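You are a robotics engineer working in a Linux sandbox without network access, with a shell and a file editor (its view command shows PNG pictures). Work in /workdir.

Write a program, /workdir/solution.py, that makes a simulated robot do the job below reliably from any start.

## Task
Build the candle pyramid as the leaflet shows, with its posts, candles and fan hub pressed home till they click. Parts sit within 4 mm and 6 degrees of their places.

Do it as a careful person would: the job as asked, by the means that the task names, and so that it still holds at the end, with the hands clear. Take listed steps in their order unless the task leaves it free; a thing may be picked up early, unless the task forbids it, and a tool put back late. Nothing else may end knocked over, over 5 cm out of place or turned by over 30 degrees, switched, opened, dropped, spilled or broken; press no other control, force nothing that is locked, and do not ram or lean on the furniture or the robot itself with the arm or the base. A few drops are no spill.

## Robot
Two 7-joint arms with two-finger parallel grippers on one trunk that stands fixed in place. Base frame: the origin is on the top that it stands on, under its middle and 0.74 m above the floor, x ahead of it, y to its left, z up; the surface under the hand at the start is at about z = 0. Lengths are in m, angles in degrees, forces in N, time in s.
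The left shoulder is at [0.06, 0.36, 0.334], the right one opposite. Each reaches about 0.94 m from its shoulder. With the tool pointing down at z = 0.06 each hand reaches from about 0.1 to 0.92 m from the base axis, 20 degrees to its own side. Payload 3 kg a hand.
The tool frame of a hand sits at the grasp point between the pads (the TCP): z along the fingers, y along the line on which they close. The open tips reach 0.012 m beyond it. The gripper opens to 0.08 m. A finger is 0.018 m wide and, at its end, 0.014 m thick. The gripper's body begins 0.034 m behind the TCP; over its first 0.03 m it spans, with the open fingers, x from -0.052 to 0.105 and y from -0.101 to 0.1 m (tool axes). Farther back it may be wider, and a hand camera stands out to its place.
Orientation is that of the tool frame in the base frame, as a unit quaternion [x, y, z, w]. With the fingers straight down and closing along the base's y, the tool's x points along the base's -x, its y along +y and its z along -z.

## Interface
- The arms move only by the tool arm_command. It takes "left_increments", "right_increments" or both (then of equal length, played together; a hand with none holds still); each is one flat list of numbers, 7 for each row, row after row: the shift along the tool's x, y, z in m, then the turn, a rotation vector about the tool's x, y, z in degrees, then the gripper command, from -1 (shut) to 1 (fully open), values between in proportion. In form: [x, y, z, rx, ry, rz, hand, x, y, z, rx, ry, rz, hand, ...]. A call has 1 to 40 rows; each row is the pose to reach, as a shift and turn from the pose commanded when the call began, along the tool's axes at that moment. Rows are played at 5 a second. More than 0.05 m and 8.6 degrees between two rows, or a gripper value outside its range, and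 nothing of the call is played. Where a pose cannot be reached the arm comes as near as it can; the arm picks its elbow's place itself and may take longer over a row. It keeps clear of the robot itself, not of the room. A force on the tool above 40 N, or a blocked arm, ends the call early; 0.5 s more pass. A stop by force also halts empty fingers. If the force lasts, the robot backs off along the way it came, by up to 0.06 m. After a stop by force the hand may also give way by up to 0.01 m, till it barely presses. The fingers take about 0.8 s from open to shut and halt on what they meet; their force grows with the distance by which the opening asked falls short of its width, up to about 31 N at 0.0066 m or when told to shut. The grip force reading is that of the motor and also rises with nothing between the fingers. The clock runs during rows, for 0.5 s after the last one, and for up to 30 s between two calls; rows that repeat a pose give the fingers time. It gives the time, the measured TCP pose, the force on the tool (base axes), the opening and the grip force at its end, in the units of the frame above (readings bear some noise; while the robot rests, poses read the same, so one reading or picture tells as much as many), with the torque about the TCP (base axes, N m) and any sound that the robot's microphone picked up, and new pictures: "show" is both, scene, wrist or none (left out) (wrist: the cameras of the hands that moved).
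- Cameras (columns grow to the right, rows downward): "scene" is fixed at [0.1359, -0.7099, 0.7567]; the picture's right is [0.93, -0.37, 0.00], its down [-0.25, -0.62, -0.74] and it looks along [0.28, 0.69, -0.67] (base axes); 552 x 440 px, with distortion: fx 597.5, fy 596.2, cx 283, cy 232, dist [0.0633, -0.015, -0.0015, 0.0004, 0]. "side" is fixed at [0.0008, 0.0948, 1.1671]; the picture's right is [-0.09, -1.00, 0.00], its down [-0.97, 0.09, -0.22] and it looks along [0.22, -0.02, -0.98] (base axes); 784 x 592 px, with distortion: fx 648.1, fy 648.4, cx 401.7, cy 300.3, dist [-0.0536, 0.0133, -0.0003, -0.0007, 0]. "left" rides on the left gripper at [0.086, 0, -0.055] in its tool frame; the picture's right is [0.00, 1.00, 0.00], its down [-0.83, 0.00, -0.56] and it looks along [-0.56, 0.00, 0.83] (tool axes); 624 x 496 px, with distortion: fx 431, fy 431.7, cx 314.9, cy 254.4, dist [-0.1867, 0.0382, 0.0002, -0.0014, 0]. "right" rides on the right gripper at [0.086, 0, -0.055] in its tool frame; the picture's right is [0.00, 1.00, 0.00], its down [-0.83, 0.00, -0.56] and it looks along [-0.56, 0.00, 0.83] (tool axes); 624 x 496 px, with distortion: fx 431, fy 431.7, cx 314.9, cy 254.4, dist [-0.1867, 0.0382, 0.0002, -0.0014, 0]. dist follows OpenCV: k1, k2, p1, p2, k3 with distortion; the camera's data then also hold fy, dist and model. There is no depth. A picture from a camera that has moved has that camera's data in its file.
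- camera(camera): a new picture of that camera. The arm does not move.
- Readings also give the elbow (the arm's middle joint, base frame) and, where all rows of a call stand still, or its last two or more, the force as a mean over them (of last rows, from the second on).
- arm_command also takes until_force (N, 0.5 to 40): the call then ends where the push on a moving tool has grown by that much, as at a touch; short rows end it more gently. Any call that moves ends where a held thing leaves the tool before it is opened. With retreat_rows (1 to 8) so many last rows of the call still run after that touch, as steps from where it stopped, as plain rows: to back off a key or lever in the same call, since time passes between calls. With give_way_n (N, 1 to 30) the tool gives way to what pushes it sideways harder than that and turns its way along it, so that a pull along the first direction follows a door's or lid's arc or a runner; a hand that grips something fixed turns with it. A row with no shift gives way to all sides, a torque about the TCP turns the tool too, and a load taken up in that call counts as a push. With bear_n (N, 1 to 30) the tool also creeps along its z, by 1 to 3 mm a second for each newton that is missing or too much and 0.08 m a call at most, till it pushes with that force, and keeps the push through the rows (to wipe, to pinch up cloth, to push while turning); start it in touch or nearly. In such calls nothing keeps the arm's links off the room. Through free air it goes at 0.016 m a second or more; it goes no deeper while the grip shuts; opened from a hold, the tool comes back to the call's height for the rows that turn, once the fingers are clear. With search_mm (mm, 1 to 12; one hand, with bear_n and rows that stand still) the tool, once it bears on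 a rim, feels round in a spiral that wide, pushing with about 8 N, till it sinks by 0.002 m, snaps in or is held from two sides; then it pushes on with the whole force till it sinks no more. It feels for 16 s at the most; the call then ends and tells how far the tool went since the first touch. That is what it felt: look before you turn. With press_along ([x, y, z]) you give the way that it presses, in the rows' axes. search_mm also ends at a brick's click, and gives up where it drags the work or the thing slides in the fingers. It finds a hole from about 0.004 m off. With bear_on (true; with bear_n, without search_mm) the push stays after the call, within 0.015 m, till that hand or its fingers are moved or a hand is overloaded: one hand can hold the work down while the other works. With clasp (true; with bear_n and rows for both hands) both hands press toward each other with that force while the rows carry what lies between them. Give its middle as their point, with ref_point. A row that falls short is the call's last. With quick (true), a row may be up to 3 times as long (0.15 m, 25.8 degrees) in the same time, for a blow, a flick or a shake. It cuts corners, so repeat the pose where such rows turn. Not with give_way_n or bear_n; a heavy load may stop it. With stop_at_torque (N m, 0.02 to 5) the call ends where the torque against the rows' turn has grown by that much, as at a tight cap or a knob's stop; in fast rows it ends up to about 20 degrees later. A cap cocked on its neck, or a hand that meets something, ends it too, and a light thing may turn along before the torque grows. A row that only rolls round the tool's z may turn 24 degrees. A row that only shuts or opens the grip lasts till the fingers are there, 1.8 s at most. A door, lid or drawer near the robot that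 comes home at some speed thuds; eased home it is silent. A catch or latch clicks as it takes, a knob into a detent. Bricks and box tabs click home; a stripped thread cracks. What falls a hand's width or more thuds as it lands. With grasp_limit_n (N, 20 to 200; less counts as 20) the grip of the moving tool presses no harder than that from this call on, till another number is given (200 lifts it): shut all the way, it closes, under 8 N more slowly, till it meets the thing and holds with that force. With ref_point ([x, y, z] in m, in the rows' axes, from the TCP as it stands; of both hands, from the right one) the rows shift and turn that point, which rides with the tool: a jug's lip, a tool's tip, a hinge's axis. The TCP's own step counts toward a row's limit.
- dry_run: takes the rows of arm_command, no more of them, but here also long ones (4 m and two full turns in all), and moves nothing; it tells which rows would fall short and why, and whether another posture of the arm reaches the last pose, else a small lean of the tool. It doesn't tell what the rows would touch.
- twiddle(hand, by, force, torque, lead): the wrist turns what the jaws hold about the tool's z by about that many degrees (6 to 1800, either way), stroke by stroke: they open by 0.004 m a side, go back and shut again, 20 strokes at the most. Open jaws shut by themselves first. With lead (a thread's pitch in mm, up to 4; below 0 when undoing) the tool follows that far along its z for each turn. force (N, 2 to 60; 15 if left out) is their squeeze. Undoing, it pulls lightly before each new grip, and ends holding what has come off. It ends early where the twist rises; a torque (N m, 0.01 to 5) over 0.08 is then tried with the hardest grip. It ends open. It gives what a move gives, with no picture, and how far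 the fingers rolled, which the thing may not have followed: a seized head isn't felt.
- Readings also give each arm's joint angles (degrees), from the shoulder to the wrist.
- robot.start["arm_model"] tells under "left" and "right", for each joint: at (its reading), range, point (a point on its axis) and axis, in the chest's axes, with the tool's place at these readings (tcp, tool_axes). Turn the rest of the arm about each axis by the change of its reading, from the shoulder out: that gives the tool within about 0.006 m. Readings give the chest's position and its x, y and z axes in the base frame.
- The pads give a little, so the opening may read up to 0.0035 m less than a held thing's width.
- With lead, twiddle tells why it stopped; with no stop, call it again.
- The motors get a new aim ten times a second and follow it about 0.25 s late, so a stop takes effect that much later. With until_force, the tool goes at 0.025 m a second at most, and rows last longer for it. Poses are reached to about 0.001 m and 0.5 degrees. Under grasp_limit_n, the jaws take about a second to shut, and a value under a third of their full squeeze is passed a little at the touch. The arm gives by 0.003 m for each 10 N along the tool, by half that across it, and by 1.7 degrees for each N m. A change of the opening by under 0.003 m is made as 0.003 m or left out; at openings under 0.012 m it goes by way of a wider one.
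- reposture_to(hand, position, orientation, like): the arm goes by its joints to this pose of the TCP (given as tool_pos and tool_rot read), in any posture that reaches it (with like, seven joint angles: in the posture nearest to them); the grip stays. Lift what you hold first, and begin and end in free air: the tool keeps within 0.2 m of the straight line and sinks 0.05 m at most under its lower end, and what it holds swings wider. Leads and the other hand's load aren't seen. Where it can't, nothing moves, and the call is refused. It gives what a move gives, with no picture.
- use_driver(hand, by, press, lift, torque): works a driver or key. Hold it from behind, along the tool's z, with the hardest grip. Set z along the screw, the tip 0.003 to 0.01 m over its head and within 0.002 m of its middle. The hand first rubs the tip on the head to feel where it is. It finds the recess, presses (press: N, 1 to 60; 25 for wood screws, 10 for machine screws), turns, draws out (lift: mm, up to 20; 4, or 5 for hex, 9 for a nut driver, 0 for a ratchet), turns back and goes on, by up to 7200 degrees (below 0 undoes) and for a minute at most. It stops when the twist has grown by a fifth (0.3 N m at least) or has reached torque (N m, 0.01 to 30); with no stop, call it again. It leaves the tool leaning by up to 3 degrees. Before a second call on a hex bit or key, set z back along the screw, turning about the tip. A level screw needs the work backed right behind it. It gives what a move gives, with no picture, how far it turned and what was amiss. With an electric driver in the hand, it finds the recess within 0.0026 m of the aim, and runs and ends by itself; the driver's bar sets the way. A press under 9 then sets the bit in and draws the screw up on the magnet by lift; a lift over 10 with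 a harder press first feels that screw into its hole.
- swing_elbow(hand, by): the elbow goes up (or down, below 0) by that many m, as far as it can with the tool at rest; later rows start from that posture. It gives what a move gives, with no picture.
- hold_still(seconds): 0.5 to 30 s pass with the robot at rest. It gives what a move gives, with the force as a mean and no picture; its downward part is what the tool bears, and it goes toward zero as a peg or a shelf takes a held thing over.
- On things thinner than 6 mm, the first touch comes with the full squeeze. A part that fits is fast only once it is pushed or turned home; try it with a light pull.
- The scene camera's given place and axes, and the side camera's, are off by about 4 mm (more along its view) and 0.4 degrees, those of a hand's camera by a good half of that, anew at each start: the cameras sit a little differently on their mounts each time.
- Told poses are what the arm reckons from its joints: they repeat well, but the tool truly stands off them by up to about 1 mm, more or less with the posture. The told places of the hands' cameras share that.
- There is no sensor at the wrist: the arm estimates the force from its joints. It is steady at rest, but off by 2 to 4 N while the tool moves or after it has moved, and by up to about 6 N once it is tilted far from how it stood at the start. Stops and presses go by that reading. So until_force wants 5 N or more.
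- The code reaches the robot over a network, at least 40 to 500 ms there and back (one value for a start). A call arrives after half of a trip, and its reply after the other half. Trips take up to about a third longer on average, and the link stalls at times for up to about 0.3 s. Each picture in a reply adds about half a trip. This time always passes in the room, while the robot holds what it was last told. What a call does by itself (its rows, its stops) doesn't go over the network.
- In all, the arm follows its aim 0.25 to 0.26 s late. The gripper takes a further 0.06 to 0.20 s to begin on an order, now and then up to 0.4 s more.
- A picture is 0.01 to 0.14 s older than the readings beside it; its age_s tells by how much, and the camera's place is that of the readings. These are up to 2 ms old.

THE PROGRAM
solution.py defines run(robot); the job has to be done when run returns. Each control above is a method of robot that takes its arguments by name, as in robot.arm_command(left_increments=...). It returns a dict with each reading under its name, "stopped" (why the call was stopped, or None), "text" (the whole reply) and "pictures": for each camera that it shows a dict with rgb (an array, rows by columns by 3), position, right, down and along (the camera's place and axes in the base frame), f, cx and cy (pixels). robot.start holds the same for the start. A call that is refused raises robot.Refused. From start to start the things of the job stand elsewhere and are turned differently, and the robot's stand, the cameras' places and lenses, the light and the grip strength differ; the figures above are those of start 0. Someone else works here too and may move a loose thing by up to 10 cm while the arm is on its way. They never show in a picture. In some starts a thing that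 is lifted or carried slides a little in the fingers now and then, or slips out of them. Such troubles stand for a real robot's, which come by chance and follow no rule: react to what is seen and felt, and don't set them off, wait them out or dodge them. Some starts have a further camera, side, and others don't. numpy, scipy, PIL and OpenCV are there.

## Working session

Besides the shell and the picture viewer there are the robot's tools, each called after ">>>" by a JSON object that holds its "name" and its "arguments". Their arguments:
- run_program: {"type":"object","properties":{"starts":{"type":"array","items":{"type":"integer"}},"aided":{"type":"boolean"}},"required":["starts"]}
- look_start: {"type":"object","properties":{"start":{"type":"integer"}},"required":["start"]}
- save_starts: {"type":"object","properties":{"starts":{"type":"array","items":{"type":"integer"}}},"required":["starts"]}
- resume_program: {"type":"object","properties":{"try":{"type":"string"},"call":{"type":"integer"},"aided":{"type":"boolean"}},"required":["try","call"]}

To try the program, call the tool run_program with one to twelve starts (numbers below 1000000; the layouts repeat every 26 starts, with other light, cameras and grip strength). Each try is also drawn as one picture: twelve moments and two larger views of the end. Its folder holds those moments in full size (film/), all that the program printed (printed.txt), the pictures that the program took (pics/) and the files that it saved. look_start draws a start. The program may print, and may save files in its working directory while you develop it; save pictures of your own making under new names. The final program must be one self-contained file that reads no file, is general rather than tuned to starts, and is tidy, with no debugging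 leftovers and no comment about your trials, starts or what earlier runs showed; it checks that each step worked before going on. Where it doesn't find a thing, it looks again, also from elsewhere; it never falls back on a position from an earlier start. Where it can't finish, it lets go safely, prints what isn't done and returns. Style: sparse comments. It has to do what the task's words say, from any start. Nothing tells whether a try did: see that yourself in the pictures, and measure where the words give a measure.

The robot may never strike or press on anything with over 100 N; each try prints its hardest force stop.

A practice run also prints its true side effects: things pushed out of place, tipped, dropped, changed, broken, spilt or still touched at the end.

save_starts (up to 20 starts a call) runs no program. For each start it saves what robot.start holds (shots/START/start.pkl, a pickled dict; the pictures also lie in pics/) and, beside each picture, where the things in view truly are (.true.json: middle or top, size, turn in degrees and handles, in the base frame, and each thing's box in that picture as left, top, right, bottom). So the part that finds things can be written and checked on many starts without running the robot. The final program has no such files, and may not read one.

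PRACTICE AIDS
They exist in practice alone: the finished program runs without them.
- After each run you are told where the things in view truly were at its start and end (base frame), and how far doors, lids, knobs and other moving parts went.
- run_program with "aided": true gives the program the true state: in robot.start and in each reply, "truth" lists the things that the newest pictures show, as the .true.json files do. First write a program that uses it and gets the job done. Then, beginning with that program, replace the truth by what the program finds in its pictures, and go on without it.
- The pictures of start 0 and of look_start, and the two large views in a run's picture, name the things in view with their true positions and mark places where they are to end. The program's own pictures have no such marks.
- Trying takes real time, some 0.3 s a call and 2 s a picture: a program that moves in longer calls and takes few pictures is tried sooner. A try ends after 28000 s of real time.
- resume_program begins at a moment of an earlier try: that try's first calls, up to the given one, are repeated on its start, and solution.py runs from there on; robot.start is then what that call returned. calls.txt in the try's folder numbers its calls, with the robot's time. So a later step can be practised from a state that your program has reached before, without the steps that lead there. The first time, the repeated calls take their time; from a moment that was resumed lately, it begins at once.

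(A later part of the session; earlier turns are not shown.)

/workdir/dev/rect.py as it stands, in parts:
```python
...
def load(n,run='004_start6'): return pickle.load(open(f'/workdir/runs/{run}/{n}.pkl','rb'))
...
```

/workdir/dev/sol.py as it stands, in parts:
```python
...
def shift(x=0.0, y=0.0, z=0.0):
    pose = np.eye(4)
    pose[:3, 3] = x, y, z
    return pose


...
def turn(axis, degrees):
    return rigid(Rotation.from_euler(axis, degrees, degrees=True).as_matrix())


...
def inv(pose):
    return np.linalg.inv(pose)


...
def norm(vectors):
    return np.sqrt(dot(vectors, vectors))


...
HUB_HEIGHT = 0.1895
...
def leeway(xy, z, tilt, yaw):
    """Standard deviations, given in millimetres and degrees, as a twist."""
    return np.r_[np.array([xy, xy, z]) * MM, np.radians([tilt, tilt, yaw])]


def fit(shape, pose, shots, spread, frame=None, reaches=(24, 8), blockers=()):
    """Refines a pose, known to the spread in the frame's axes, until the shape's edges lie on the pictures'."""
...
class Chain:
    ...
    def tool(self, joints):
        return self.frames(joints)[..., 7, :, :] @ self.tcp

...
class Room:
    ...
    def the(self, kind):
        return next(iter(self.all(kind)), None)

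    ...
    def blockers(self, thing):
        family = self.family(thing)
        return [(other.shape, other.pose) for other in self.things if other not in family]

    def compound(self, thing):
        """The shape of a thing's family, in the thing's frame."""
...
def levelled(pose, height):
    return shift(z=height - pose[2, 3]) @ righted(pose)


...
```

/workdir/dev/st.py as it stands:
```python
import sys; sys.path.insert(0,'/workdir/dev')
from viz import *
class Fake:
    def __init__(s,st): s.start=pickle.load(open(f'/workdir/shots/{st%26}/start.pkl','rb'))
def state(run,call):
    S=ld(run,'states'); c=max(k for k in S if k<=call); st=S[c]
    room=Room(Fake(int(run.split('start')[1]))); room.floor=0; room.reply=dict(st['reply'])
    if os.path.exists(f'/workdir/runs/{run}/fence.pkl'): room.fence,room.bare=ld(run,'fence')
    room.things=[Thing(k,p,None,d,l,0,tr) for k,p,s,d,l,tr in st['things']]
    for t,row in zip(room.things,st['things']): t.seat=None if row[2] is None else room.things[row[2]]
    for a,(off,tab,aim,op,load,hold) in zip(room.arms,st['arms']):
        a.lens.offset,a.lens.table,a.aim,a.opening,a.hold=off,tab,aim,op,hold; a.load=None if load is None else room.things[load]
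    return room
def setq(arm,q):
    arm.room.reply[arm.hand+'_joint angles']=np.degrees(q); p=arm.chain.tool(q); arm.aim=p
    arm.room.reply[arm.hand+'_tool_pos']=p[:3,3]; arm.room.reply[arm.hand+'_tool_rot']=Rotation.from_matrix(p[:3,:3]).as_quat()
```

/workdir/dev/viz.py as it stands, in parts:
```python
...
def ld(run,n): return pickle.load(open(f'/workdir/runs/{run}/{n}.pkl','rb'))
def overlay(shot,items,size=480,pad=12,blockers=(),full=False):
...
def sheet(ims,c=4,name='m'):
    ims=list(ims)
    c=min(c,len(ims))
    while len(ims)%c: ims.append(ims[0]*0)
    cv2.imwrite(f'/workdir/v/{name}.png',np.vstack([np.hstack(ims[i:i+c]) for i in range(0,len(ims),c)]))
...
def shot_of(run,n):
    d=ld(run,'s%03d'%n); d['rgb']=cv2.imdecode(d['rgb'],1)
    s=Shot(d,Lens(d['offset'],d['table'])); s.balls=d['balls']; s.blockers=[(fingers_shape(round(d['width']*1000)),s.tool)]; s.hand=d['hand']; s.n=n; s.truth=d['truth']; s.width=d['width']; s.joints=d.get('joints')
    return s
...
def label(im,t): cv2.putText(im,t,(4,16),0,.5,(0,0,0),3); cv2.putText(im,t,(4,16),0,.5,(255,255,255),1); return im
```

```bash
cd /workdir; cat src/h_survey.py; bash dev/lg.sh 037_start246 0 150 | cut -c1-140
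```

```text
# ---------------------------------------------------------------- finding the parts

WANTED = {"base": 1, "leaflet": 1, "rack": 1, "holder": 1, "turntable": 1, "bridge": 1, "hub": 1,
          "post": 3, "candle": 3, "vane": 6}
KIT_SPREAD = 0.66
SURVEYS = [[(0.58, 0.45), (0.3, 0.42), (0.27, 0.08), (0.62, 0.12)],
           [(0.45, 0.25), (0.45, 0.62), (0.2, 0.78), (0.6, 0.85), (0.78, 0.3), (0.45, 0.0)]]


def showing(shots, point, count=4):
    """The shots that have the best view of a point."""
    def merit(shot):
        pixel = shot.project(point)
        return -norm(pixel - shot.size * (0.5, 0.42)) - 1000 * shaded(shot.balls, shot.eye, point[None])[0]
    return sorted((shot for shot in shots if shot.frames(shot.project(point), -40)), key=merit)[-count:]


def leanings(pose):
    """Poses of a part that stands loosely in a hole: upright, and leaning every way."""
    leans = [(0, 0)] + [(way, tilt) for tilt in (7, 15) for way in range(0, 360, 450 // tilt)]
    return [pose @ shift(z=0.006) @ turn("ZYZ", (way, tilt, -way)) @ shift(z=-0.006) for way, tilt in leans]


def stored_poses(room, kind):
    """The poses in which the rack or the holder keeps things of a kind, each with that seat."""
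    store, slots = STORES[kind] if kind in ("post", "candle", "vane") else (None, [])
    return [(seat.pose @ slot @ turn("y", 2 * (kind == "vane")), seat) for seat in room.all(store) for slot in slots]


def plausible(room, kind, pose):
    """Whether a thing in this pose would be near enough to the base to belong to the kit, and clear of the others."""
    points, base = apply(pose, SHAPES[kind].skin[::7]), room.the("base")
    if base and norm(points.mean(0) - base.middle) > KIT_SPREAD:
        return False
    others = cKDTree(np.vstack([thing.skin for thing in room.things]))
    return np.isfinite(others.query(points, distance_upper_bound=0.004)[0]).mean() < 0.3


def candle_share(rack, shots):
    """How much red shows where the rack holds its candles; its outline alone is the same both ways round."""
    candles = apply(rack, [slot[:3, 3] + UP * z for slot in STORES["candle"][1] for z in (0.025, 0.04, 0.055)])
    return np.mean([value_at(shot.paints, shot.project(candles), PAINTS.index("red")) for shot in shots])


def sightings(room, kind, shots, chart):
    """Poses and seats of things of a kind that the pictures show and the room doesn't know, the surest first."""
    shape, blockers, found = SHAPES[kind], room.blockers(None), []
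    spread = {"leaflet": leeway(20, 2, 0.3, 5), "vane": leeway(5, 5, 6, 5), "turntable": leeway(4, 2, 2, 8)}.get(
        kind, leeway(4, 0.5, 0.2, 4))
    for pose, seat in stored_poses(room, kind):
        views = showing(shots, apply(pose, shape.middle))
        for k, start in enumerate(leanings(pose) if kind != "vane" and plausible(room, kind, pose) else [pose]):
            result = fit(shape, start, views, leeway(1.2, 0.4, 3 if k else 0.5, 0.7), pose, (12, 6)[k == 0:], blockers)
            if result.quality > (0.12 + 0.15 * (k > 0) if kind == "post" else 0.36):
                found.append((result.quality + 0.25, result.pose if k else pose, seat))
            if result.quality > (0.27 if kind == "post" else 0.5):
                break
    guesses = chart.guesses(kind, RESTS[kind], 0.25) if len(found) < WANTED[kind] or room.floor == 0 else []
    for score, pose in guesses[:(9 if kind == "leaflet" else 2) + 2 * WANTED[kind]]:
        views = shots if kind == "leaflet" else showing(shots, apply(pose, shape.middle))
        result = fit(shape, pose, views, spread, reaches=(60, 20, 8) if kind == "leaflet" else (14, 6), blockers=blockers)
        if result.quality > {"leaflet": 0.28, "candle": 0.45}.get(kind, 0.36):
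            for option in [result.pose] + [result.pose @ shift(0, 0.05) @ turn("z", 180)] * (kind == "rack"):
                score = candle_share(option, views) if kind == "rack" else score
                found.append((result.quality + 0.3 * score, option, None))
    found.sort(key=lambda entry: -entry[0])
    return ((pose, seat) for _, pose, seat in found if plausible(room, kind, pose))


def search_all(room, shots):
    for kinds in (["base"], ["leaflet"], ["turntable", "bridge", "hub"], ["rack", "holder"], ["candle", "post", "vane"]):
        kinds = [kind for kind in kinds if len(room.all(kind)) < WANTED[kind]]
        if kinds and shots:
            chart = Chart(shots, room.blockers(None), (10 if kinds == ["leaflet"] else 4) * MM)
            for kind in kinds:
                count = WANTED[kind] - len(room.all(kind))
                for pose, seat in itertools.islice(sightings(room, kind, shots, chart), count):
                    room.things.append(Thing(kind, pose, seat))


def missing(room):
    return [kind for kind, count in WANTED.items() if len(room.all(kind)) < count]


def calibrate_on_base(arm, base, distance, count):
    for _ in range(count):
        shot = arm.look_at(base[:3, 3], distance, slants=(15, 30), unlike=arm.base_views[-3:], rolled=True,
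                           thing=arm.room.the("base"))
        arm.base_views += [shot] if shot else []
    return calibrate(arm.lens, base, arm.base_views, arm.room.blockers(arm.room.the("base")))


def fence_off(room, shots):
    """Walls off all that is neither bare table nor close to the kit or to the arms' feet."""
    grid = np.stack(np.meshgrid(np.arange(-0.2, 1.15, 0.007), np.arange(-1.3, 1.3, 0.007), [0.0]), -1)[:, :, 0]
    bare = np.zeros(grid.shape[:2], bool)
    for shot in shots:
        table = shot.paints[..., [PAINTS.index("table"), PAINTS.index("shade")]].sum(-1) * shot.open_view([])
        bare |= ndimage.uniform_filter(sample(table, shot.project(grid)), 3) > 0.6
    footprints = cKDTree(np.vstack([thing.skin[::5, :2] for thing in room.things]))
    free = bare | np.isfinite(footprints.query(grid[..., :2], distance_upper_bound=0.12)[0])
    for arm in room.arms:
        free |= norm(grid[..., :2] - arm.chain.points[1, :2]) < 0.25
    unknown = ndimage.binary_opening(~free, np.ones((9, 9)))
    rim = grid[unknown & ~ndimage.binary_erosion(unknown, border_value=1)]
    lid = grid[::6, ::6][unknown[::6, ::6]] + UP * TALLEST
    room.fence = np.vstack([lid] + [rim[k % 3::3] + UP * z for k, z in enumerate(np.linspace(0, TALLEST, 19))])
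    room.floor, room.bare = 0.0, grid[::6, ::6][ndimage.binary_erosion(bare, iterations=2)[::6, ::6]]


def survey(room):
    """Looks over the table with both hand cameras, calibrates them on the base and finds all things."""
    shots, base = [], None
    for arm in room.arms:
        arm.rise_to(max(0.42, arm.aim[2, 3]), speed=0.24)
    for targets in SURVEYS:
        for arm in room.arms:
            arm.other.park()
            views = [shot for x, y in targets if (shot := arm.look_at((x, y * arm.side, 0), 0.5, slants=(0, 12, 24)))]
            if views and arm.lens.table is None:
                arm.lens.learn_table(views)
            shots += views
        if base is None:
            base = next((pose for _, pose in Chart(shots, [], 4 * MM).guesses("base", RESTS["base"], 0.4)), None)
            for arm in room.arms[::-1] if base is not None else []:
                arm.other.park()
                arm.base_views = showing([shot for shot in shots if shot.lens is arm.lens], base[:3, 3], 2)
                known = len(arm.base_views)
                calibrate_on_base(arm, base, 0.47, 4 - known)
                shots += arm.base_views[known:]
        if base is not None:
            search_all(room, shots)
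        if not missing(room):
            break
    base = room.the("base")
    if not base:
        raise Setback("the base is nowhere to be seen")
    fence_off(room, shots)
    for arm in room.arms:
        arm.other.park()
        base.pose, arm.base_views = calibrate_on_base(arm, base.pose, 0.24, 4).pose, []
    for kind in PARTS:
        room.things += [Thing(kind, shift(z=-1) @ base.pose, lost=True) for _ in range(WANTED[kind] - len(room.all(kind)))]
 11.8 c6 snap 0 l res [-0.3 -0.3 0.5 0 0.2 0] q [-13 -16 16 126 -22 75 -49]
 14.0 c8 snap 1 l res [0.1 -0.3 0.1 0 -0.2 -0.2] q [-2 -33 4 137 -12 101 -29]
 16.7 c10 snap 2 l res [-0.4 -0.6 0.3 -0.2 0 0] q [39 -28 5 132 2 95 -19]
 19.6 c12 snap 3 l res [0.1 -0.6 0.6 0.1 0 0.1] q [15 14 11 87 -8 96 -19]
 26.0 c15 snap 4 r res [-0.9 -0.2 0.1 0 -0.1 0.1] q [-8 -2 -2 106 -3 92 -9]
 29.1 c17 snap 5 r res [-1.1 0.8 0.1 -0.2 -0.1 -0.1] q [-9 -28 1 133 -4 104 -9]
 32.0 c19 snap 6 r res [-1.5 -0.2 0 0 0 0] q [39 -28 5 132 2 95 -19]
 34.9 c21 snap 7 r res [-1.9 -0.3 0.1 0 -0.2 0] q [15 14 11 87 -8 96 -19]
 41.3 c23 snap 8 r res [0.9 0.6 1.5 0 0.2 0.1] q [50 30 26 86 -22 35 -138]
 49.4 c26 snap 9 r res [-1. 1.4 0.3 -0.1 -0.2 0.1] q [49 49 42 53 -9 73 89]
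 56.0 c28 snap 10 r res [1.1 -0.2 1. 0.1 0.3 0.1] q [48 27 21 91 -9 35 -118]
 56.0 c28 calibrate q0.75 [70 77. 78. 71.] [291. 490 -0.1] [92.2 0 0] lens [-2.1, 0.89, 2.44, 0.06, -0.19, -0.02]
 65.9 c32 snap 11 l res [-0.6 1. -0.3 0.1 0.1 0.3] q [-67 -39 -18 153 25 92 51]
 69.1 c34 snap 12 l res [-0.1 -0.2 0.2 -0.1 0.1 0.2] q [-9 -48 13 154 6 87 62]
 69.1 c34 calibrate q0.82 [84. 82. 84. 78.] [289.9 489.1 0.1] [92.2 0 0] lens [1.5, 0.34, -1.61, -0.17, 0.04, 0.1]
 103.0 c36 snap 13 l res [-0.7 -0.3 -0.3 0 0.1 0.1] q [-7 14 5 139 -28 75 -49]
 105.5 c38 snap 14 l res [-0.3 -0.4 0.6 0 0.3 -0.1] q [-32 11 14 138 -17 71 -59]
 107.8 c40 snap 15 l res [0.6 0.1 0.6 -0.1 0.1 0] q [-49 -8 13 156 6 57 -29]
 112.0 c42 snap 16 l res [-0.1 -0.2 0.4 0.3 -0.1 -0.1] q [-34 -15 11 164 6 46 81]
 112.0 c42 calibrate q0.43 [46. 44. 47. 44. 41. 43. 43. 40] [289.9 489. 0.1] [75.3 0 0] lens [0.44, 0.24, -1.84, -0.18, 0.15, 0.12]
 125.8 c47 snap 17 r res [-1.8 1.2 -0.6 -0.1 0 0] q [49 56 23 78 50 35 42]
 133.1 c49 snap 18 r res [0.5 0.4 0.4 0.1 -0.1 0.2] q [53 71 31 46 -7 50 -169]
 139.8 c51 snap 19 r res [-0.7 0.9 0.8 0 0.2 -0.1] q [50 56 21 77 52 36 42]
 147.0 c54 snap 20 r res [0.5 0.4 1. -0.1 0.3 0.2] q [50 54 24 90 -23 2 -136]
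 147.0 c54 calibrate q0.39 [30 43. 44. 41. 37. 40 37. 38.] [290.8 489.9 -0.4] [75.4 0 0] lens [-2.77, -0.47, 2.66, -0.11, -0.12, -0.01]
 147.0 c54 MEM ('peak 404 MB', ['1262092'], '21:28')
 147.0 c54 survey missing [] []
```

```bash
cd /workdir/dev; cat > t_fan.py <<'E'
from st import *
run='037_start245'; ims=[]
room=state(run,496); hub=room.the('hub'); start=levelled(hub.pose,HUB_HEIGHT); shape=room.compound(hub); load=next(a.load for a in room.arms if a.load)
F=ld(run,'fits')
for n in (134,135,148,154,169,175,176,177):
    s=shot_of(run,n); k=max(i for i,f in enumerate(F) if f['who']=='hold' and f['shots'][0]<=n)
    load.pose=s.tool@inv(shot_of(run,F[k]['shots'][0]).tool)@F[k]['out']; B=room.blockers(hub)
    R=[fit(shape,start@turn('z',y),[s],leeway(1.5,.7,.3,4),shift(*start[:3,3]),(24,8),B) for y in range(0,360,60)]
    print(n,'d %.3f'%norm(s.eye-start[:3,3]),'q',*['%.2f'%x.quality for x in R],'e',*['%.0f'%x.evidence for x in R])
    if n in (134,135,169): ims+=[label(overlay(s,[(shape,x.pose)],400,pad=25,blockers=B),'%d %.2f'%(n,x.quality)) for x in (R[0],max(R[1:],key=lambda x:x.evidence))]
sheet(ims,2)
E
python t_fan.py
```

```text
134 d 0.196 q 0.37 0.23 0.31 0.21 0.34 0.59 e 48 -9 17 -15 34 88
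135 d 0.196 q 0.29 0.55 0.32 0.19 0.33 0.31 e 15 91 28 -23 21 26
148 d 0.244 q 0.56 0.47 0.43 0.40 0.40 0.51 e 185 120 89 74 67 129
154 d 0.188 q 0.43 0.40 0.29 0.28 0.30 0.36 e 149 110 35 22 37 95
169 d 0.199 q 0.39 0.22 0.31 0.23 0.35 0.57 e 62 -11 19 -8 43 101
175 d 0.190 q 0.44 0.41 0.30 0.28 0.30 0.36 e 154 117 37 26 39 95
176 d 0.190 q 0.44 0.41 0.29 0.28 0.30 0.36 e 157 115 35 23 37 95
177 d 0.243 q 0.57 0.40 0.30 0.29 0.28 0.41 e 199 101 39 34 24 103
```

View /workdir/v/m.png

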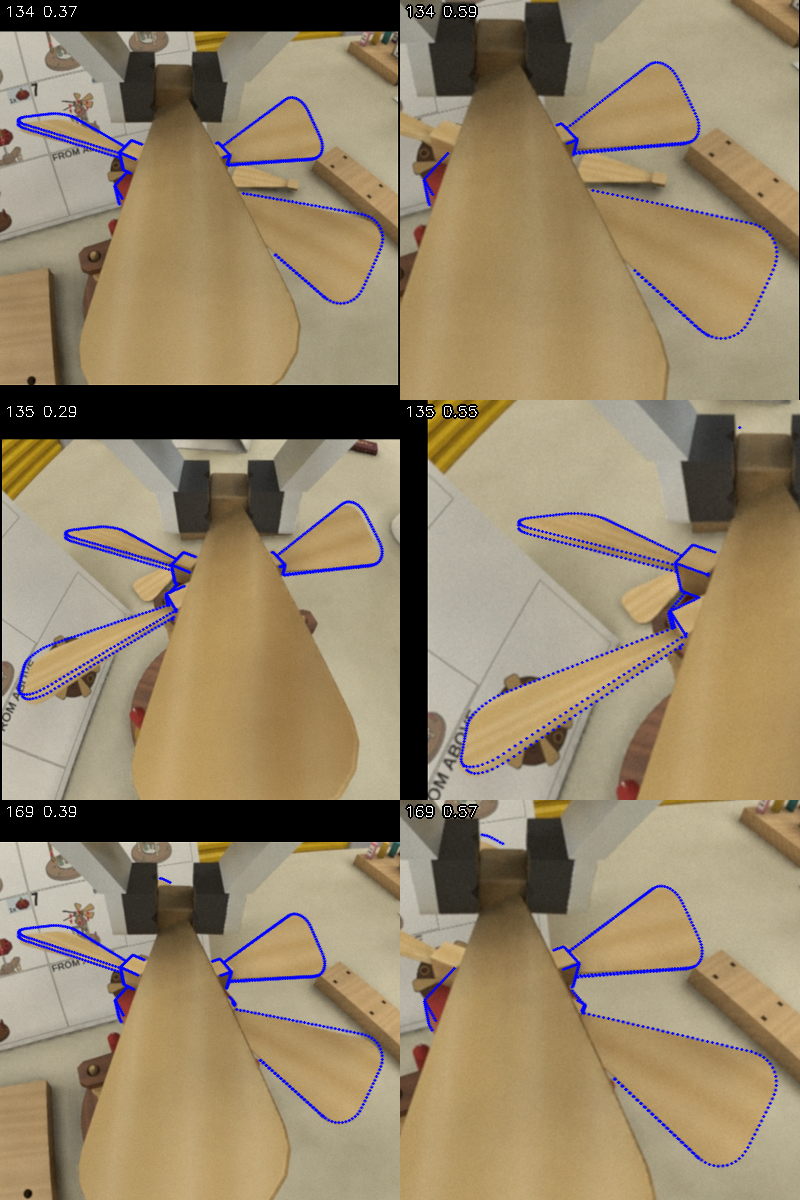

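```bash
cd /workdir; grep -n "TWINS" -A2 src/*.py | head -20; cat src/d_search.py | sed -n 1,110p; sed -n 22,36p dev/viz.py; cat dev/t_base.py
```

```text
src/d_search.py:22:TWINS = {"vane": [shift(z=0.016) @ turn("x", 180)], "post": [shift(z=0.149) @ turn("x", 180)],
src/d_search.py-23-         "candle": [shift(z=0.073) @ turn("x", 180)], "bridge": [shift(z=0.022) @ turn("y", 180)],
src/d_search.py-24-         "base": [turn("z", 120), turn("z", 240)], "rack": [shift(y=0.05) @ turn("z", 180)], "holder": [turn("z", 180)]}
--
src/j_see.py:35:    starts = [thing.pose @ twin for twin in (np.eye(4), *TWINS.get(thing.kind, ()))]
src/j_see.py-36-    return refit(room, thing, shots, leeway(4, 3, 5, 4), starts, least=0.33 if thing.kind == "post" else 0.38)
src/j_see.py-37-


# ---------------------------------------------------------------- searching the table

def resting(kind, pitch=0.0, roll=0.0, yaw=0.0):
    pose = turn("y", pitch) @ turn("x", roll) @ turn("z", yaw)
    return shift(z=-apply(pose, SHAPES[kind].corners)[:, 2].min()) @ pose


# the ways in which each thing can lie on the table, with the turn after which it looks the same again
RESTS = {
    "leaflet": [(turn("z", yaw), 90) for yaw in (45, 135, 225, 315)],
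    "base": [(np.eye(4), 120)], "rack": [(np.eye(4), 180)], "holder": [(np.eye(4), 180)],
    "turntable": [(np.eye(4), 120)] + [(resting("turntable", pitch, 0, yaw), 360)
                                       for pitch in (27.8, 103.4) for yaw in (0, 30, 60, 90)],
    "bridge": [(np.eye(4), 120), (resting("bridge", 180), 120)],
    "hub": [(np.eye(4), 60), (resting("hub", 90), 360), (resting("hub", 129.7), 360)],
    "post": [(resting("post", 90), 360)], "candle": [(resting("candle", 90), 360), (np.eye(4), 1)],
    "vane": [(resting("vane", 10.8, -30), 360)],
}
# turns after which a thing looks nearly the same
TWINS = {"vane": [shift(z=0.016) @ turn("x", 180)], "post": [shift(z=0.149) @ turn("x", 180)],
         "candle": [shift(z=0.073) @ turn("x", 180)], "bridge": [shift(z=0.022) @ turn("y", 180)],
         "base": [turn("z", 120), turn("z", 240)], "rack": [shift(y=0.05) @ turn("z", 180)], "holder": [turn("z", 180)]}


class Chart:
    """The paints that several pictures agree on, in level layers over the table, with known things left out."""

    def __init__(self, shots, blockers, cell):
        self.shots, self.cell, self.layers = shots, cell, {}
        self.masks = [shot.open_view(blockers) for shot in shots]
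        spots = np.array([shot.eye - shot.pose[:3, 2] * shot.eye[2] / min(shot.pose[2, 2], -0.4) for shot in shots])
        low, high = np.maximum(spots[:, :2].min(0) - 0.36, (-0.1, -1.2)), spots[:, :2].max(0) + 0.36
        self.grid = np.stack(np.meshgrid(*map(np.arange, low, high, (cell, cell)), [0.0], indexing="ij"), -1)[:, :, 0]

    def layer(self, height, paint):
        index = round(height / self.cell / 2.5)
        if (index, paint) not in self.layers:
            total, count = 0.03, 0.1
            for shot, mask in zip(self.shots, self.masks):
                pixels = shot.project(self.grid + UP * index * self.cell * 2.5)
                seen = sample(mask, pixels)
                total, count = total + seen * sample(shot.paints[..., paint], pixels), count + seen
            self.layers[index, paint] = np.pad(total / count, 60, constant_values=0.3)
        return self.layers[index, paint]

    def probes(self, shape, pose):
        """Points that should show a paint of the shape and points round it that should not, with their weights."""
        rng, rows = np.random.default_rng(0), np.c_[apply(pose, shape.painted[:, :3]), shape.painted[:, 3]]
        inside = rows[:90]
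        outside = rng.choice(rows, 4000) + np.c_[3 * self.cell * unit(rng.normal(size=(4000, 2))), np.zeros((4000, 2))]
        outside = outside[cKDTree(rows[:, :2]).query(outside[:, :2])[0] > 1.7 * self.cell][:60]
        return np.r_[level(inside, 1 / len(inside)), level(outside, -1 / len(outside))]

    def guesses(self, kind, rests, least):
        """Poses at which the colours suggest such a thing, the likeliest first."""
        shape, (rows, columns), found = SHAPES[kind], self.grid.shape[:2], []
        for rest, period in rests:
            rest = shift(*-apply(rest, shape.middle)[:2] * (kind != "bridge")) @ rest
            probes = self.probes(shape, rest)
            maps = [self.layer(z, int(paint)) for _, _, z, paint, _ in probes]
            best, best_yaw = np.full((2, rows, columns), -1, np.float32)
            for yaw in np.arange(0, period, np.clip(np.degrees(1.6 * self.cell / norm(probes[:, :2]).max()), 3, 10)):
                score = np.zeros((rows, columns), np.float32)
                steps = (apply(turn("z", yaw), probes[:, :3])[:, :2] / self.cell).round().astype(int) + 60
                for values, (i, j), weight in zip(maps, steps, probes[:, 4]):
                    cv2.scaleAdd(values[i:i + rows, j:j + columns], weight, score, score)
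                best_yaw[score > best], best = yaw, np.maximum(score, best)
            for i, j in np.argwhere((best == ndimage.maximum_filter(best, 9)) & (best > least)):
                found.append((best[i, j], shift(*self.grid[i, j]) @ turn("z", best_yaw[i, j]) @ rest))
        return sorted(found, key=lambda guess: -guess[0])


def oddities(shot, paints, known):
    """For each pixel and each of the paints, how far it shows there without any known thing accounting for it."""
    slope = sum(dot(change, change) for change in np.gradient(shot.signal, axis=(0, 1)))
    edges = (slope / (slope + 8)) ** 2
    for shape, pose in known:
        for pixel in outline(shape, pose, shot, [])[1].round().astype(int):
            cv2.circle(edges, pixel.tolist(), 5, 0, -1)
    busy = np.clip(5 * cv2.GaussianBlur(edges, (0, 0), 4) - 0.15, 0, 1)
    free = np.dstack([shot.open_view([pair for pair in known if paint in pair[0].painted[:, 3] or pair[0].radius > 0.2])
                      for paint in paints])
    odd = shot.paints[..., paints] * np.maximum(free, 0.8 * busy[..., None])
    return np.maximum(odd, 0.2 * (1 - shot.open_view(known))[..., None])


def stray_guesses(shape, shots, known, spot):
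    """Poses near a spot, however tilted or raised, in which a thing would account for odd patches of its paints."""
    rng, points = np.random.default_rng(0), shape.painted[:70, :3] - shape.middle
    paints, layers = np.unique(shape.painted[:70, 3].astype(int), return_inverse=True)
    maps = [ndimage.gaussian_filter(oddities(shot, paints, known), (1.5, 1.5, 0)) for shot in shots]

    def seen(places, layer):
        return np.mean([value_at(odd, shot.project(places), layer) for shot, odd in zip(shots, maps)], axis=0)

    def merit(poses):
        places = points @ poses[..., :3, :3].swapaxes(-1, -2) + poses[..., None, :3, 3]
        return (seen(places, layers) ** 2 * (places[..., 2] > -0.003)).mean(-1)

    def jolts(count, size):
        motions = np.tile(np.eye(4), (count, 1, 1))
        motions[:, :3, :3] = Rotation.from_rotvec(rng.normal(0, size / shape.radius, (count, 3))).as_matrix()
        motions[:, :3, 3] = rng.normal(0, 0.6 * size, (count, 3))
        return motions

    seeds = np.c_[spot[:2] + rng.uniform(-0.3, 0.3, (600000, 2)), 0.25 * rng.random(600000) ** 2]
    seeds = seeds[np.argsort(-np.max([seen(seeds, layer) for layer in range(len(paints))], axis=0))[:500]]
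    poses = jolts(20000, 1.0)
def survey(run):
    L={h:Lens() for h in HANDS}; out=[]
    for d in ld(run,'survey'):
        s=Shot(d,L[d['hand']]); s.balls=d['balls']; s.blockers=[(fingers_shape(round(d['width']*1000)),s.tool)]; s.hand=d['hand']; out.append(s)
    return out
import glob
sys.path.insert(0,'/workdir'); 
import os; os.chdir('/workdir')
from summ import things as _things
NAMES={'pyramid base':'base','tree turntable':'turntable','three-armed bridge':'bridge','fan hub':'hub','turned post':'post','candle':'candle','fan vane':'vane'}
def truth(start): return [(NAMES[t['name']],np.array(t['centre']),t['yaw'],t['tilt']) for t in _things(start%26)]
def surveys(): return [(f.split('/')[-2],int(f.split('start')[1].split('/')[0])) for f in sorted(glob.glob('/workdir/runs/*/survey.pkl'))]
def rundir(run): return sorted(glob.glob(f'/workdir/runs/{run}' if '_' in run else f'/workdir/runs/*_start{run}'))[-1].split('/')[-1]
def shot_of(run,n):
    d=ld(run,'s%03d'%n); d['rgb']=cv2.imdecode(d['rgb'],1)
import sys; sys.path.insert(0,'/workdir/dev')
from st import *
import resource
run='025_start137'; room=Room(Fake(137)); t=time.time()
shots=[shot_of(run,n) for n in range(12)]
L={x.hand:x.lens for x in (shot_of(run,13),shot_of(run,19))}
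for x in shots: x.lens=L[x.hand]
print(resource.getrusage(0).ru_maxrss/1024)
search_all(room,shots); print(missing(room),time.time()-t,resource.getrusage(0).ru_maxrss/1024); fence_off(room,shots); print(resource.getrusage(0).ru_maxrss/1024)
```

```bash
cd /workdir && ls && wc -l src/*.py && cat src/d_search.py && cat src/h_survey.py
```

```text
build.py
dev
log.txt
pics
runs
shots
solution.py
src
start0
summ.py
v
   208 src/a_geom.py
   113 src/b_shapes.py
   257 src/c_vision.py
   120 src/d_search.py
   109 src/e_chain.py
   121 src/f_room.py
   218 src/g_arm.py
   145 src/h_survey.py
   371 src/i_plan.py
   174 src/j_see.py
   279 src/k_work.py
  2115 total


# ---------------------------------------------------------------- searching the table

def resting(kind, pitch=0.0, roll=0.0, yaw=0.0):
    pose = turn("y", pitch) @ turn("x", roll) @ turn("z", yaw)
    return shift(z=-apply(pose, SHAPES[kind].corners)[:, 2].min()) @ pose


# the ways in which each thing can lie on the table, with the turn after which it looks the same again
RESTS = {
    "leaflet": [(turn("z", yaw), 90) for yaw in (45, 135, 225, 315)],
    "base": [(np.eye(4), 120)], "rack": [(np.eye(4), 180)], "holder": [(np.eye(4), 180)],
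    "turntable": [(np.eye(4), 120)] + [(resting("turntable", pitch, 0, yaw), 360)
                                       for pitch in (27.8, 103.4) for yaw in (0, 30, 60, 90)],
    "bridge": [(np.eye(4), 120), (resting("bridge", 180), 120)],
    "hub": [(np.eye(4), 60), (resting("hub", 90), 360), (resting("hub", 129.7), 360)],
    "post": [(resting("post", 90), 360)], "candle": [(resting("candle", 90), 360), (np.eye(4), 1)],
    "vane": [(resting("vane", 10.8, -30), 360)],
}
# turns after which a thing looks nearly the same
TWINS = {"vane": [shift(z=0.016) @ turn("x", 180)], "post": [shift(z=0.149) @ turn("x", 180)],
         "candle": [shift(z=0.073) @ turn("x", 180)], "bridge": [shift(z=0.022) @ turn("y", 180)],
         "base": [turn("z", 120), turn("z", 240)], "rack": [shift(y=0.05) @ turn("z", 180)], "holder": [turn("z", 180)]}


class Chart:
    """The paints that several pictures agree on, in level layers over the table, with known things left out."""

    def __init__(self, shots, blockers, cell):
        self.shots, self.cell, self.layers = shots, cell, {}
        self.masks = [shot.open_view(blockers) for shot in shots]
        spots = np.array([shot.eye - shot.pose[:3, 2] * shot.eye[2] / min(shot.pose[2, 2], -0.4) for shot in shots])
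        low, high = np.maximum(spots[:, :2].min(0) - 0.36, (-0.1, -1.2)), spots[:, :2].max(0) + 0.36
        self.grid = np.stack(np.meshgrid(*map(np.arange, low, high, (cell, cell)), [0.0], indexing="ij"), -1)[:, :, 0]

    def layer(self, height, paint):
        index = round(height / self.cell / 2.5)
        if (index, paint) not in self.layers:
            total, count = 0.03, 0.1
            for shot, mask in zip(self.shots, self.masks):
                pixels = shot.project(self.grid + UP * index * self.cell * 2.5)
                seen = sample(mask, pixels)
                total, count = total + seen * sample(shot.paints[..., paint], pixels), count + seen
            self.layers[index, paint] = np.pad(total / count, 60, constant_values=0.3)
        return self.layers[index, paint]

    def probes(self, shape, pose):
        """Points that should show a paint of the shape and points round it that should not, with their weights."""
        rng, rows = np.random.default_rng(0), np.c_[apply(pose, shape.painted[:, :3]), shape.painted[:, 3]]
        inside = rows[:90]
        outside = rng.choice(rows, 4000) + np.c_[3 * self.cell * unit(rng.normal(size=(4000, 2))), np.zeros((4000, 2))]
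        outside = outside[cKDTree(rows[:, :2]).query(outside[:, :2])[0] > 1.7 * self.cell][:60]
        return np.r_[level(inside, 1 / len(inside)), level(outside, -1 / len(outside))]

    def guesses(self, kind, rests, least):
        """Poses at which the colours suggest such a thing, the likeliest first."""
        shape, (rows, columns), found = SHAPES[kind], self.grid.shape[:2], []
        for rest, period in rests:
            rest = shift(*-apply(rest, shape.middle)[:2] * (kind != "bridge")) @ rest
            probes = self.probes(shape, rest)
            maps = [self.layer(z, int(paint)) for _, _, z, paint, _ in probes]
            best, best_yaw = np.full((2, rows, columns), -1, np.float32)
            for yaw in np.arange(0, period, np.clip(np.degrees(1.6 * self.cell / norm(probes[:, :2]).max()), 3, 10)):
                score = np.zeros((rows, columns), np.float32)
                steps = (apply(turn("z", yaw), probes[:, :3])[:, :2] / self.cell).round().astype(int) + 60
                for values, (i, j), weight in zip(maps, steps, probes[:, 4]):
                    cv2.scaleAdd(values[i:i + rows, j:j + columns], weight, score, score)
                best_yaw[score > best], best = yaw, np.maximum(score, best)
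            for i, j in np.argwhere((best == ndimage.maximum_filter(best, 9)) & (best > least)):
                found.append((best[i, j], shift(*self.grid[i, j]) @ turn("z", best_yaw[i, j]) @ rest))
        return sorted(found, key=lambda guess: -guess[0])


def oddities(shot, paints, known):
    """For each pixel and each of the paints, how far it shows there without any known thing accounting for it."""
    slope = sum(dot(change, change) for change in np.gradient(shot.signal, axis=(0, 1)))
    edges = (slope / (slope + 8)) ** 2
    for shape, pose in known:
        for pixel in outline(shape, pose, shot, [])[1].round().astype(int):
            cv2.circle(edges, pixel.tolist(), 5, 0, -1)
    busy = np.clip(5 * cv2.GaussianBlur(edges, (0, 0), 4) - 0.15, 0, 1)
    free = np.dstack([shot.open_view([pair for pair in known if paint in pair[0].painted[:, 3] or pair[0].radius > 0.2])
                      for paint in paints])
    odd = shot.paints[..., paints] * np.maximum(free, 0.8 * busy[..., None])
    return np.maximum(odd, 0.2 * (1 - shot.open_view(known))[..., None])


def stray_guesses(shape, shots, known, spot):
    """Poses near a spot, however tilted or raised, in which a thing would account for odd patches of its paints."""
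    rng, points = np.random.default_rng(0), shape.painted[:70, :3] - shape.middle
    paints, layers = np.unique(shape.painted[:70, 3].astype(int), return_inverse=True)
    maps = [ndimage.gaussian_filter(oddities(shot, paints, known), (1.5, 1.5, 0)) for shot in shots]

    def seen(places, layer):
        return np.mean([value_at(odd, shot.project(places), layer) for shot, odd in zip(shots, maps)], axis=0)

    def merit(poses):
        places = points @ poses[..., :3, :3].swapaxes(-1, -2) + poses[..., None, :3, 3]
        return (seen(places, layers) ** 2 * (places[..., 2] > -0.003)).mean(-1)

    def jolts(count, size):
        motions = np.tile(np.eye(4), (count, 1, 1))
        motions[:, :3, :3] = Rotation.from_rotvec(rng.normal(0, size / shape.radius, (count, 3))).as_matrix()
        motions[:, :3, 3] = rng.normal(0, 0.6 * size, (count, 3))
        return motions

    seeds = np.c_[spot[:2] + rng.uniform(-0.3, 0.3, (600000, 2)), 0.25 * rng.random(600000) ** 2]
    seeds = seeds[np.argsort(-np.max([seen(seeds, layer) for layer in range(len(paints))], axis=0))[:500]]
    poses = jolts(20000, 1.0)
    poses[:, :3, 3] = rng.choice(seeds, len(poses)) - times(poses[:, :3, :3], rng.choice(points, len(poses)))
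    poses = poses[np.argsort(-merit(poses))[:100]]
    for size in np.geomspace(0.012, 0.002, 25):
        options = np.concatenate([poses[:, None], poses[:, None] @ jolts(24, size)], axis=1)
        poses = options[np.arange(len(poses)), merit(options).argmax(1)]
    found = []
    for pose in poses[np.argsort(-merit(poses))[:(merit(poses) > 0.15).sum()]]:
        if not any(np.less(apart(pose, other), (0.008, 25)).all() for other in found):
            found.append(pose)
    return [pose @ shift(*-shape.middle) for pose in found]


# ---------------------------------------------------------------- finding the parts

WANTED = {"base": 1, "leaflet": 1, "rack": 1, "holder": 1, "turntable": 1, "bridge": 1, "hub": 1,
          "post": 3, "candle": 3, "vane": 6}
KIT_SPREAD = 0.66
SURVEYS = [[(0.58, 0.45), (0.3, 0.42), (0.27, 0.08), (0.62, 0.12)],
           [(0.45, 0.25), (0.45, 0.62), (0.2, 0.78), (0.6, 0.85), (0.78, 0.3), (0.45, 0.0)]]


def showing(shots, point, count=4):
    """The shots that have the best view of a point."""
    def merit(shot):
        pixel = shot.project(point)
        return -norm(pixel - shot.size * (0.5, 0.42)) - 1000 * shaded(shot.balls, shot.eye, point[None])[0]
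    return sorted((shot for shot in shots if shot.frames(shot.project(point), -40)), key=merit)[-count:]


def leanings(pose):
    """Poses of a part that stands loosely in a hole: upright, and leaning every way."""
    leans = [(0, 0)] + [(way, tilt) for tilt in (7, 15) for way in range(0, 360, 450 // tilt)]
    return [pose @ shift(z=0.006) @ turn("ZYZ", (way, tilt, -way)) @ shift(z=-0.006) for way, tilt in leans]


def stored_poses(room, kind):
    """The poses in which the rack or the holder keeps things of a kind, each with that seat."""
    store, slots = STORES[kind] if kind in ("post", "candle", "vane") else (None, [])
    return [(seat.pose @ slot @ turn("y", 2 * (kind == "vane")), seat) for seat in room.all(store) for slot in slots]


def plausible(room, kind, pose):
    """Whether a thing in this pose would be near enough to the base to belong to the kit, and clear of the others."""
    points, base = apply(pose, SHAPES[kind].skin[::7]), room.the("base")
    if base and norm(points.mean(0) - base.middle) > KIT_SPREAD:
        return False
    others = cKDTree(np.vstack([thing.skin for thing in room.things]))
    return np.isfinite(others.query(points, distance_upper_bound=0.004)[0]).mean() < 0.3


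def candle_share(rack, shots):
    """How much red shows where the rack holds its candles; its outline alone is the same both ways round."""
    candles = apply(rack, [slot[:3, 3] + UP * z for slot in STORES["candle"][1] for z in (0.025, 0.04, 0.055)])
    return np.mean([value_at(shot.paints, shot.project(candles), PAINTS.index("red")) for shot in shots])


def sightings(room, kind, shots, chart):
    """Poses and seats of things of a kind that the pictures show and the room doesn't know, the surest first."""
    shape, blockers, found = SHAPES[kind], room.blockers(None), []
    spread = {"leaflet": leeway(20, 2, 0.3, 5), "vane": leeway(5, 5, 6, 5), "turntable": leeway(4, 2, 2, 8)}.get(
        kind, leeway(4, 0.5, 0.2, 4))
    for pose, seat in stored_poses(room, kind):
        views = showing(shots, apply(pose, shape.middle))
        for k, start in enumerate(leanings(pose) if kind != "vane" and plausible(room, kind, pose) else [pose]):
            result = fit(shape, start, views, leeway(1.2, 0.4, 3 if k else 0.5, 0.7), pose, (12, 6)[k == 0:], blockers)
            if result.quality > (0.12 + 0.15 * (k > 0) if kind == "post" else 0.36):
                found.append((result.quality + 0.25, result.pose if k else pose, seat))
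            if result.quality > (0.27 if kind == "post" else 0.5):
                break
    guesses = chart.guesses(kind, RESTS[kind], 0.25) if len(found) < WANTED[kind] or room.floor == 0 else []
    for score, pose in guesses[:(9 if kind == "leaflet" else 2) + 2 * WANTED[kind]]:
        views = shots if kind == "leaflet" else showing(shots, apply(pose, shape.middle))
        result = fit(shape, pose, views, spread, reaches=(60, 20, 8) if kind == "leaflet" else (14, 6), blockers=blockers)
        if result.quality > {"leaflet": 0.28, "candle": 0.45}.get(kind, 0.36):
            for option in [result.pose] + [result.pose @ shift(0, 0.05) @ turn("z", 180)] * (kind == "rack"):
                score = candle_share(option, views) if kind == "rack" else score
                found.append((result.quality + 0.3 * score, option, None))
    found.sort(key=lambda entry: -entry[0])
    return ((pose, seat) for _, pose, seat in found if plausible(room, kind, pose))


def search_all(room, shots):
    for kinds in (["base"], ["leaflet"], ["turntable", "bridge", "hub"], ["rack", "holder"], ["candle", "post", "vane"]):
        kinds = [kind for kind in kinds if len(room.all(kind)) < WANTED[kind]]
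        if kinds and shots:
            chart = Chart(shots, room.blockers(None), (10 if kinds == ["leaflet"] else 4) * MM)
            for kind in kinds:
                count = WANTED[kind] - len(room.all(kind))
                for pose, seat in itertools.islice(sightings(room, kind, shots, chart), count):
                    room.things.append(Thing(kind, pose, seat))


def missing(room):
    return [kind for kind, count in WANTED.items() if len(room.all(kind)) < count]


def calibrate_on_base(arm, base, distance, count):
    for _ in range(count):
        shot = arm.look_at(base[:3, 3], distance, slants=(15, 30), unlike=arm.base_views[-3:], rolled=True,
                           thing=arm.room.the("base"))
        arm.base_views += [shot] if shot else []
    return calibrate(arm.lens, base, arm.base_views, arm.room.blockers(arm.room.the("base")))


def fence_off(room, shots):
    """Walls off all that is neither bare table nor close to the kit or to the arms' feet."""
    grid = np.stack(np.meshgrid(np.arange(-0.2, 1.15, 0.007), np.arange(-1.3, 1.3, 0.007), [0.0]), -1)[:, :, 0]
    bare = np.zeros(grid.shape[:2], bool)
    for shot in shots:
        table = shot.paints[..., [PAINTS.index("table"), PAINTS.index("shade")]].sum(-1) * shot.open_view([])
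        bare |= ndimage.uniform_filter(sample(table, shot.project(grid)), 3) > 0.6
    footprints = cKDTree(np.vstack([thing.skin[::5, :2] for thing in room.things]))
    free = bare | np.isfinite(footprints.query(grid[..., :2], distance_upper_bound=0.12)[0])
    for arm in room.arms:
        free |= norm(grid[..., :2] - arm.chain.points[1, :2]) < 0.25
    unknown = ndimage.binary_opening(~free, np.ones((9, 9)))
    rim = grid[unknown & ~ndimage.binary_erosion(unknown, border_value=1)]
    lid = grid[::6, ::6][unknown[::6, ::6]] + UP * TALLEST
    room.fence = np.vstack([lid] + [rim[k % 3::3] + UP * z for k, z in enumerate(np.linspace(0, TALLEST, 19))])
    room.floor, room.bare = 0.0, grid[::6, ::6][ndimage.binary_erosion(bare, iterations=2)[::6, ::6]]


def survey(room):
    """Looks over the table with both hand cameras, calibrates them on the base and finds all things."""
    shots, base = [], None
    for arm in room.arms:
        arm.rise_to(max(0.42, arm.aim[2, 3]), speed=0.24)
    for targets in SURVEYS:
        for arm in room.arms:
            arm.other.park()
            views = [shot for x, y in targets if (shot := arm.look_at((x, y * arm.side, 0), 0.5, slants=(0, 12, 24)))]
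            if views and arm.lens.table is None:
                arm.lens.learn_table(views)
            shots += views
        if base is None:
            base = next((pose for _, pose in Chart(shots, [], 4 * MM).guesses("base", RESTS["base"], 0.4)), None)
            for arm in room.arms[::-1] if base is not None else []:
                arm.other.park()
                arm.base_views = showing([shot for shot in shots if shot.lens is arm.lens], base[:3, 3], 2)
                known = len(arm.base_views)
                calibrate_on_base(arm, base, 0.47, 4 - known)
                shots += arm.base_views[known:]
        if base is not None:
            search_all(room, shots)
        if not missing(room):
            break
    base = room.the("base")
    if not base:
        raise Setback("the base is nowhere to be seen")
    fence_off(room, shots)
    for arm in room.arms:
        arm.other.park()
        base.pose, arm.base_views = calibrate_on_base(arm, base.pose, 0.24, 4).pose, []
    for kind in PARTS:
        room.things += [Thing(kind, shift(z=-1) @ base.pose, lost=True) for _ in range(WANTED[kind] - len(room.all(kind)))]
```

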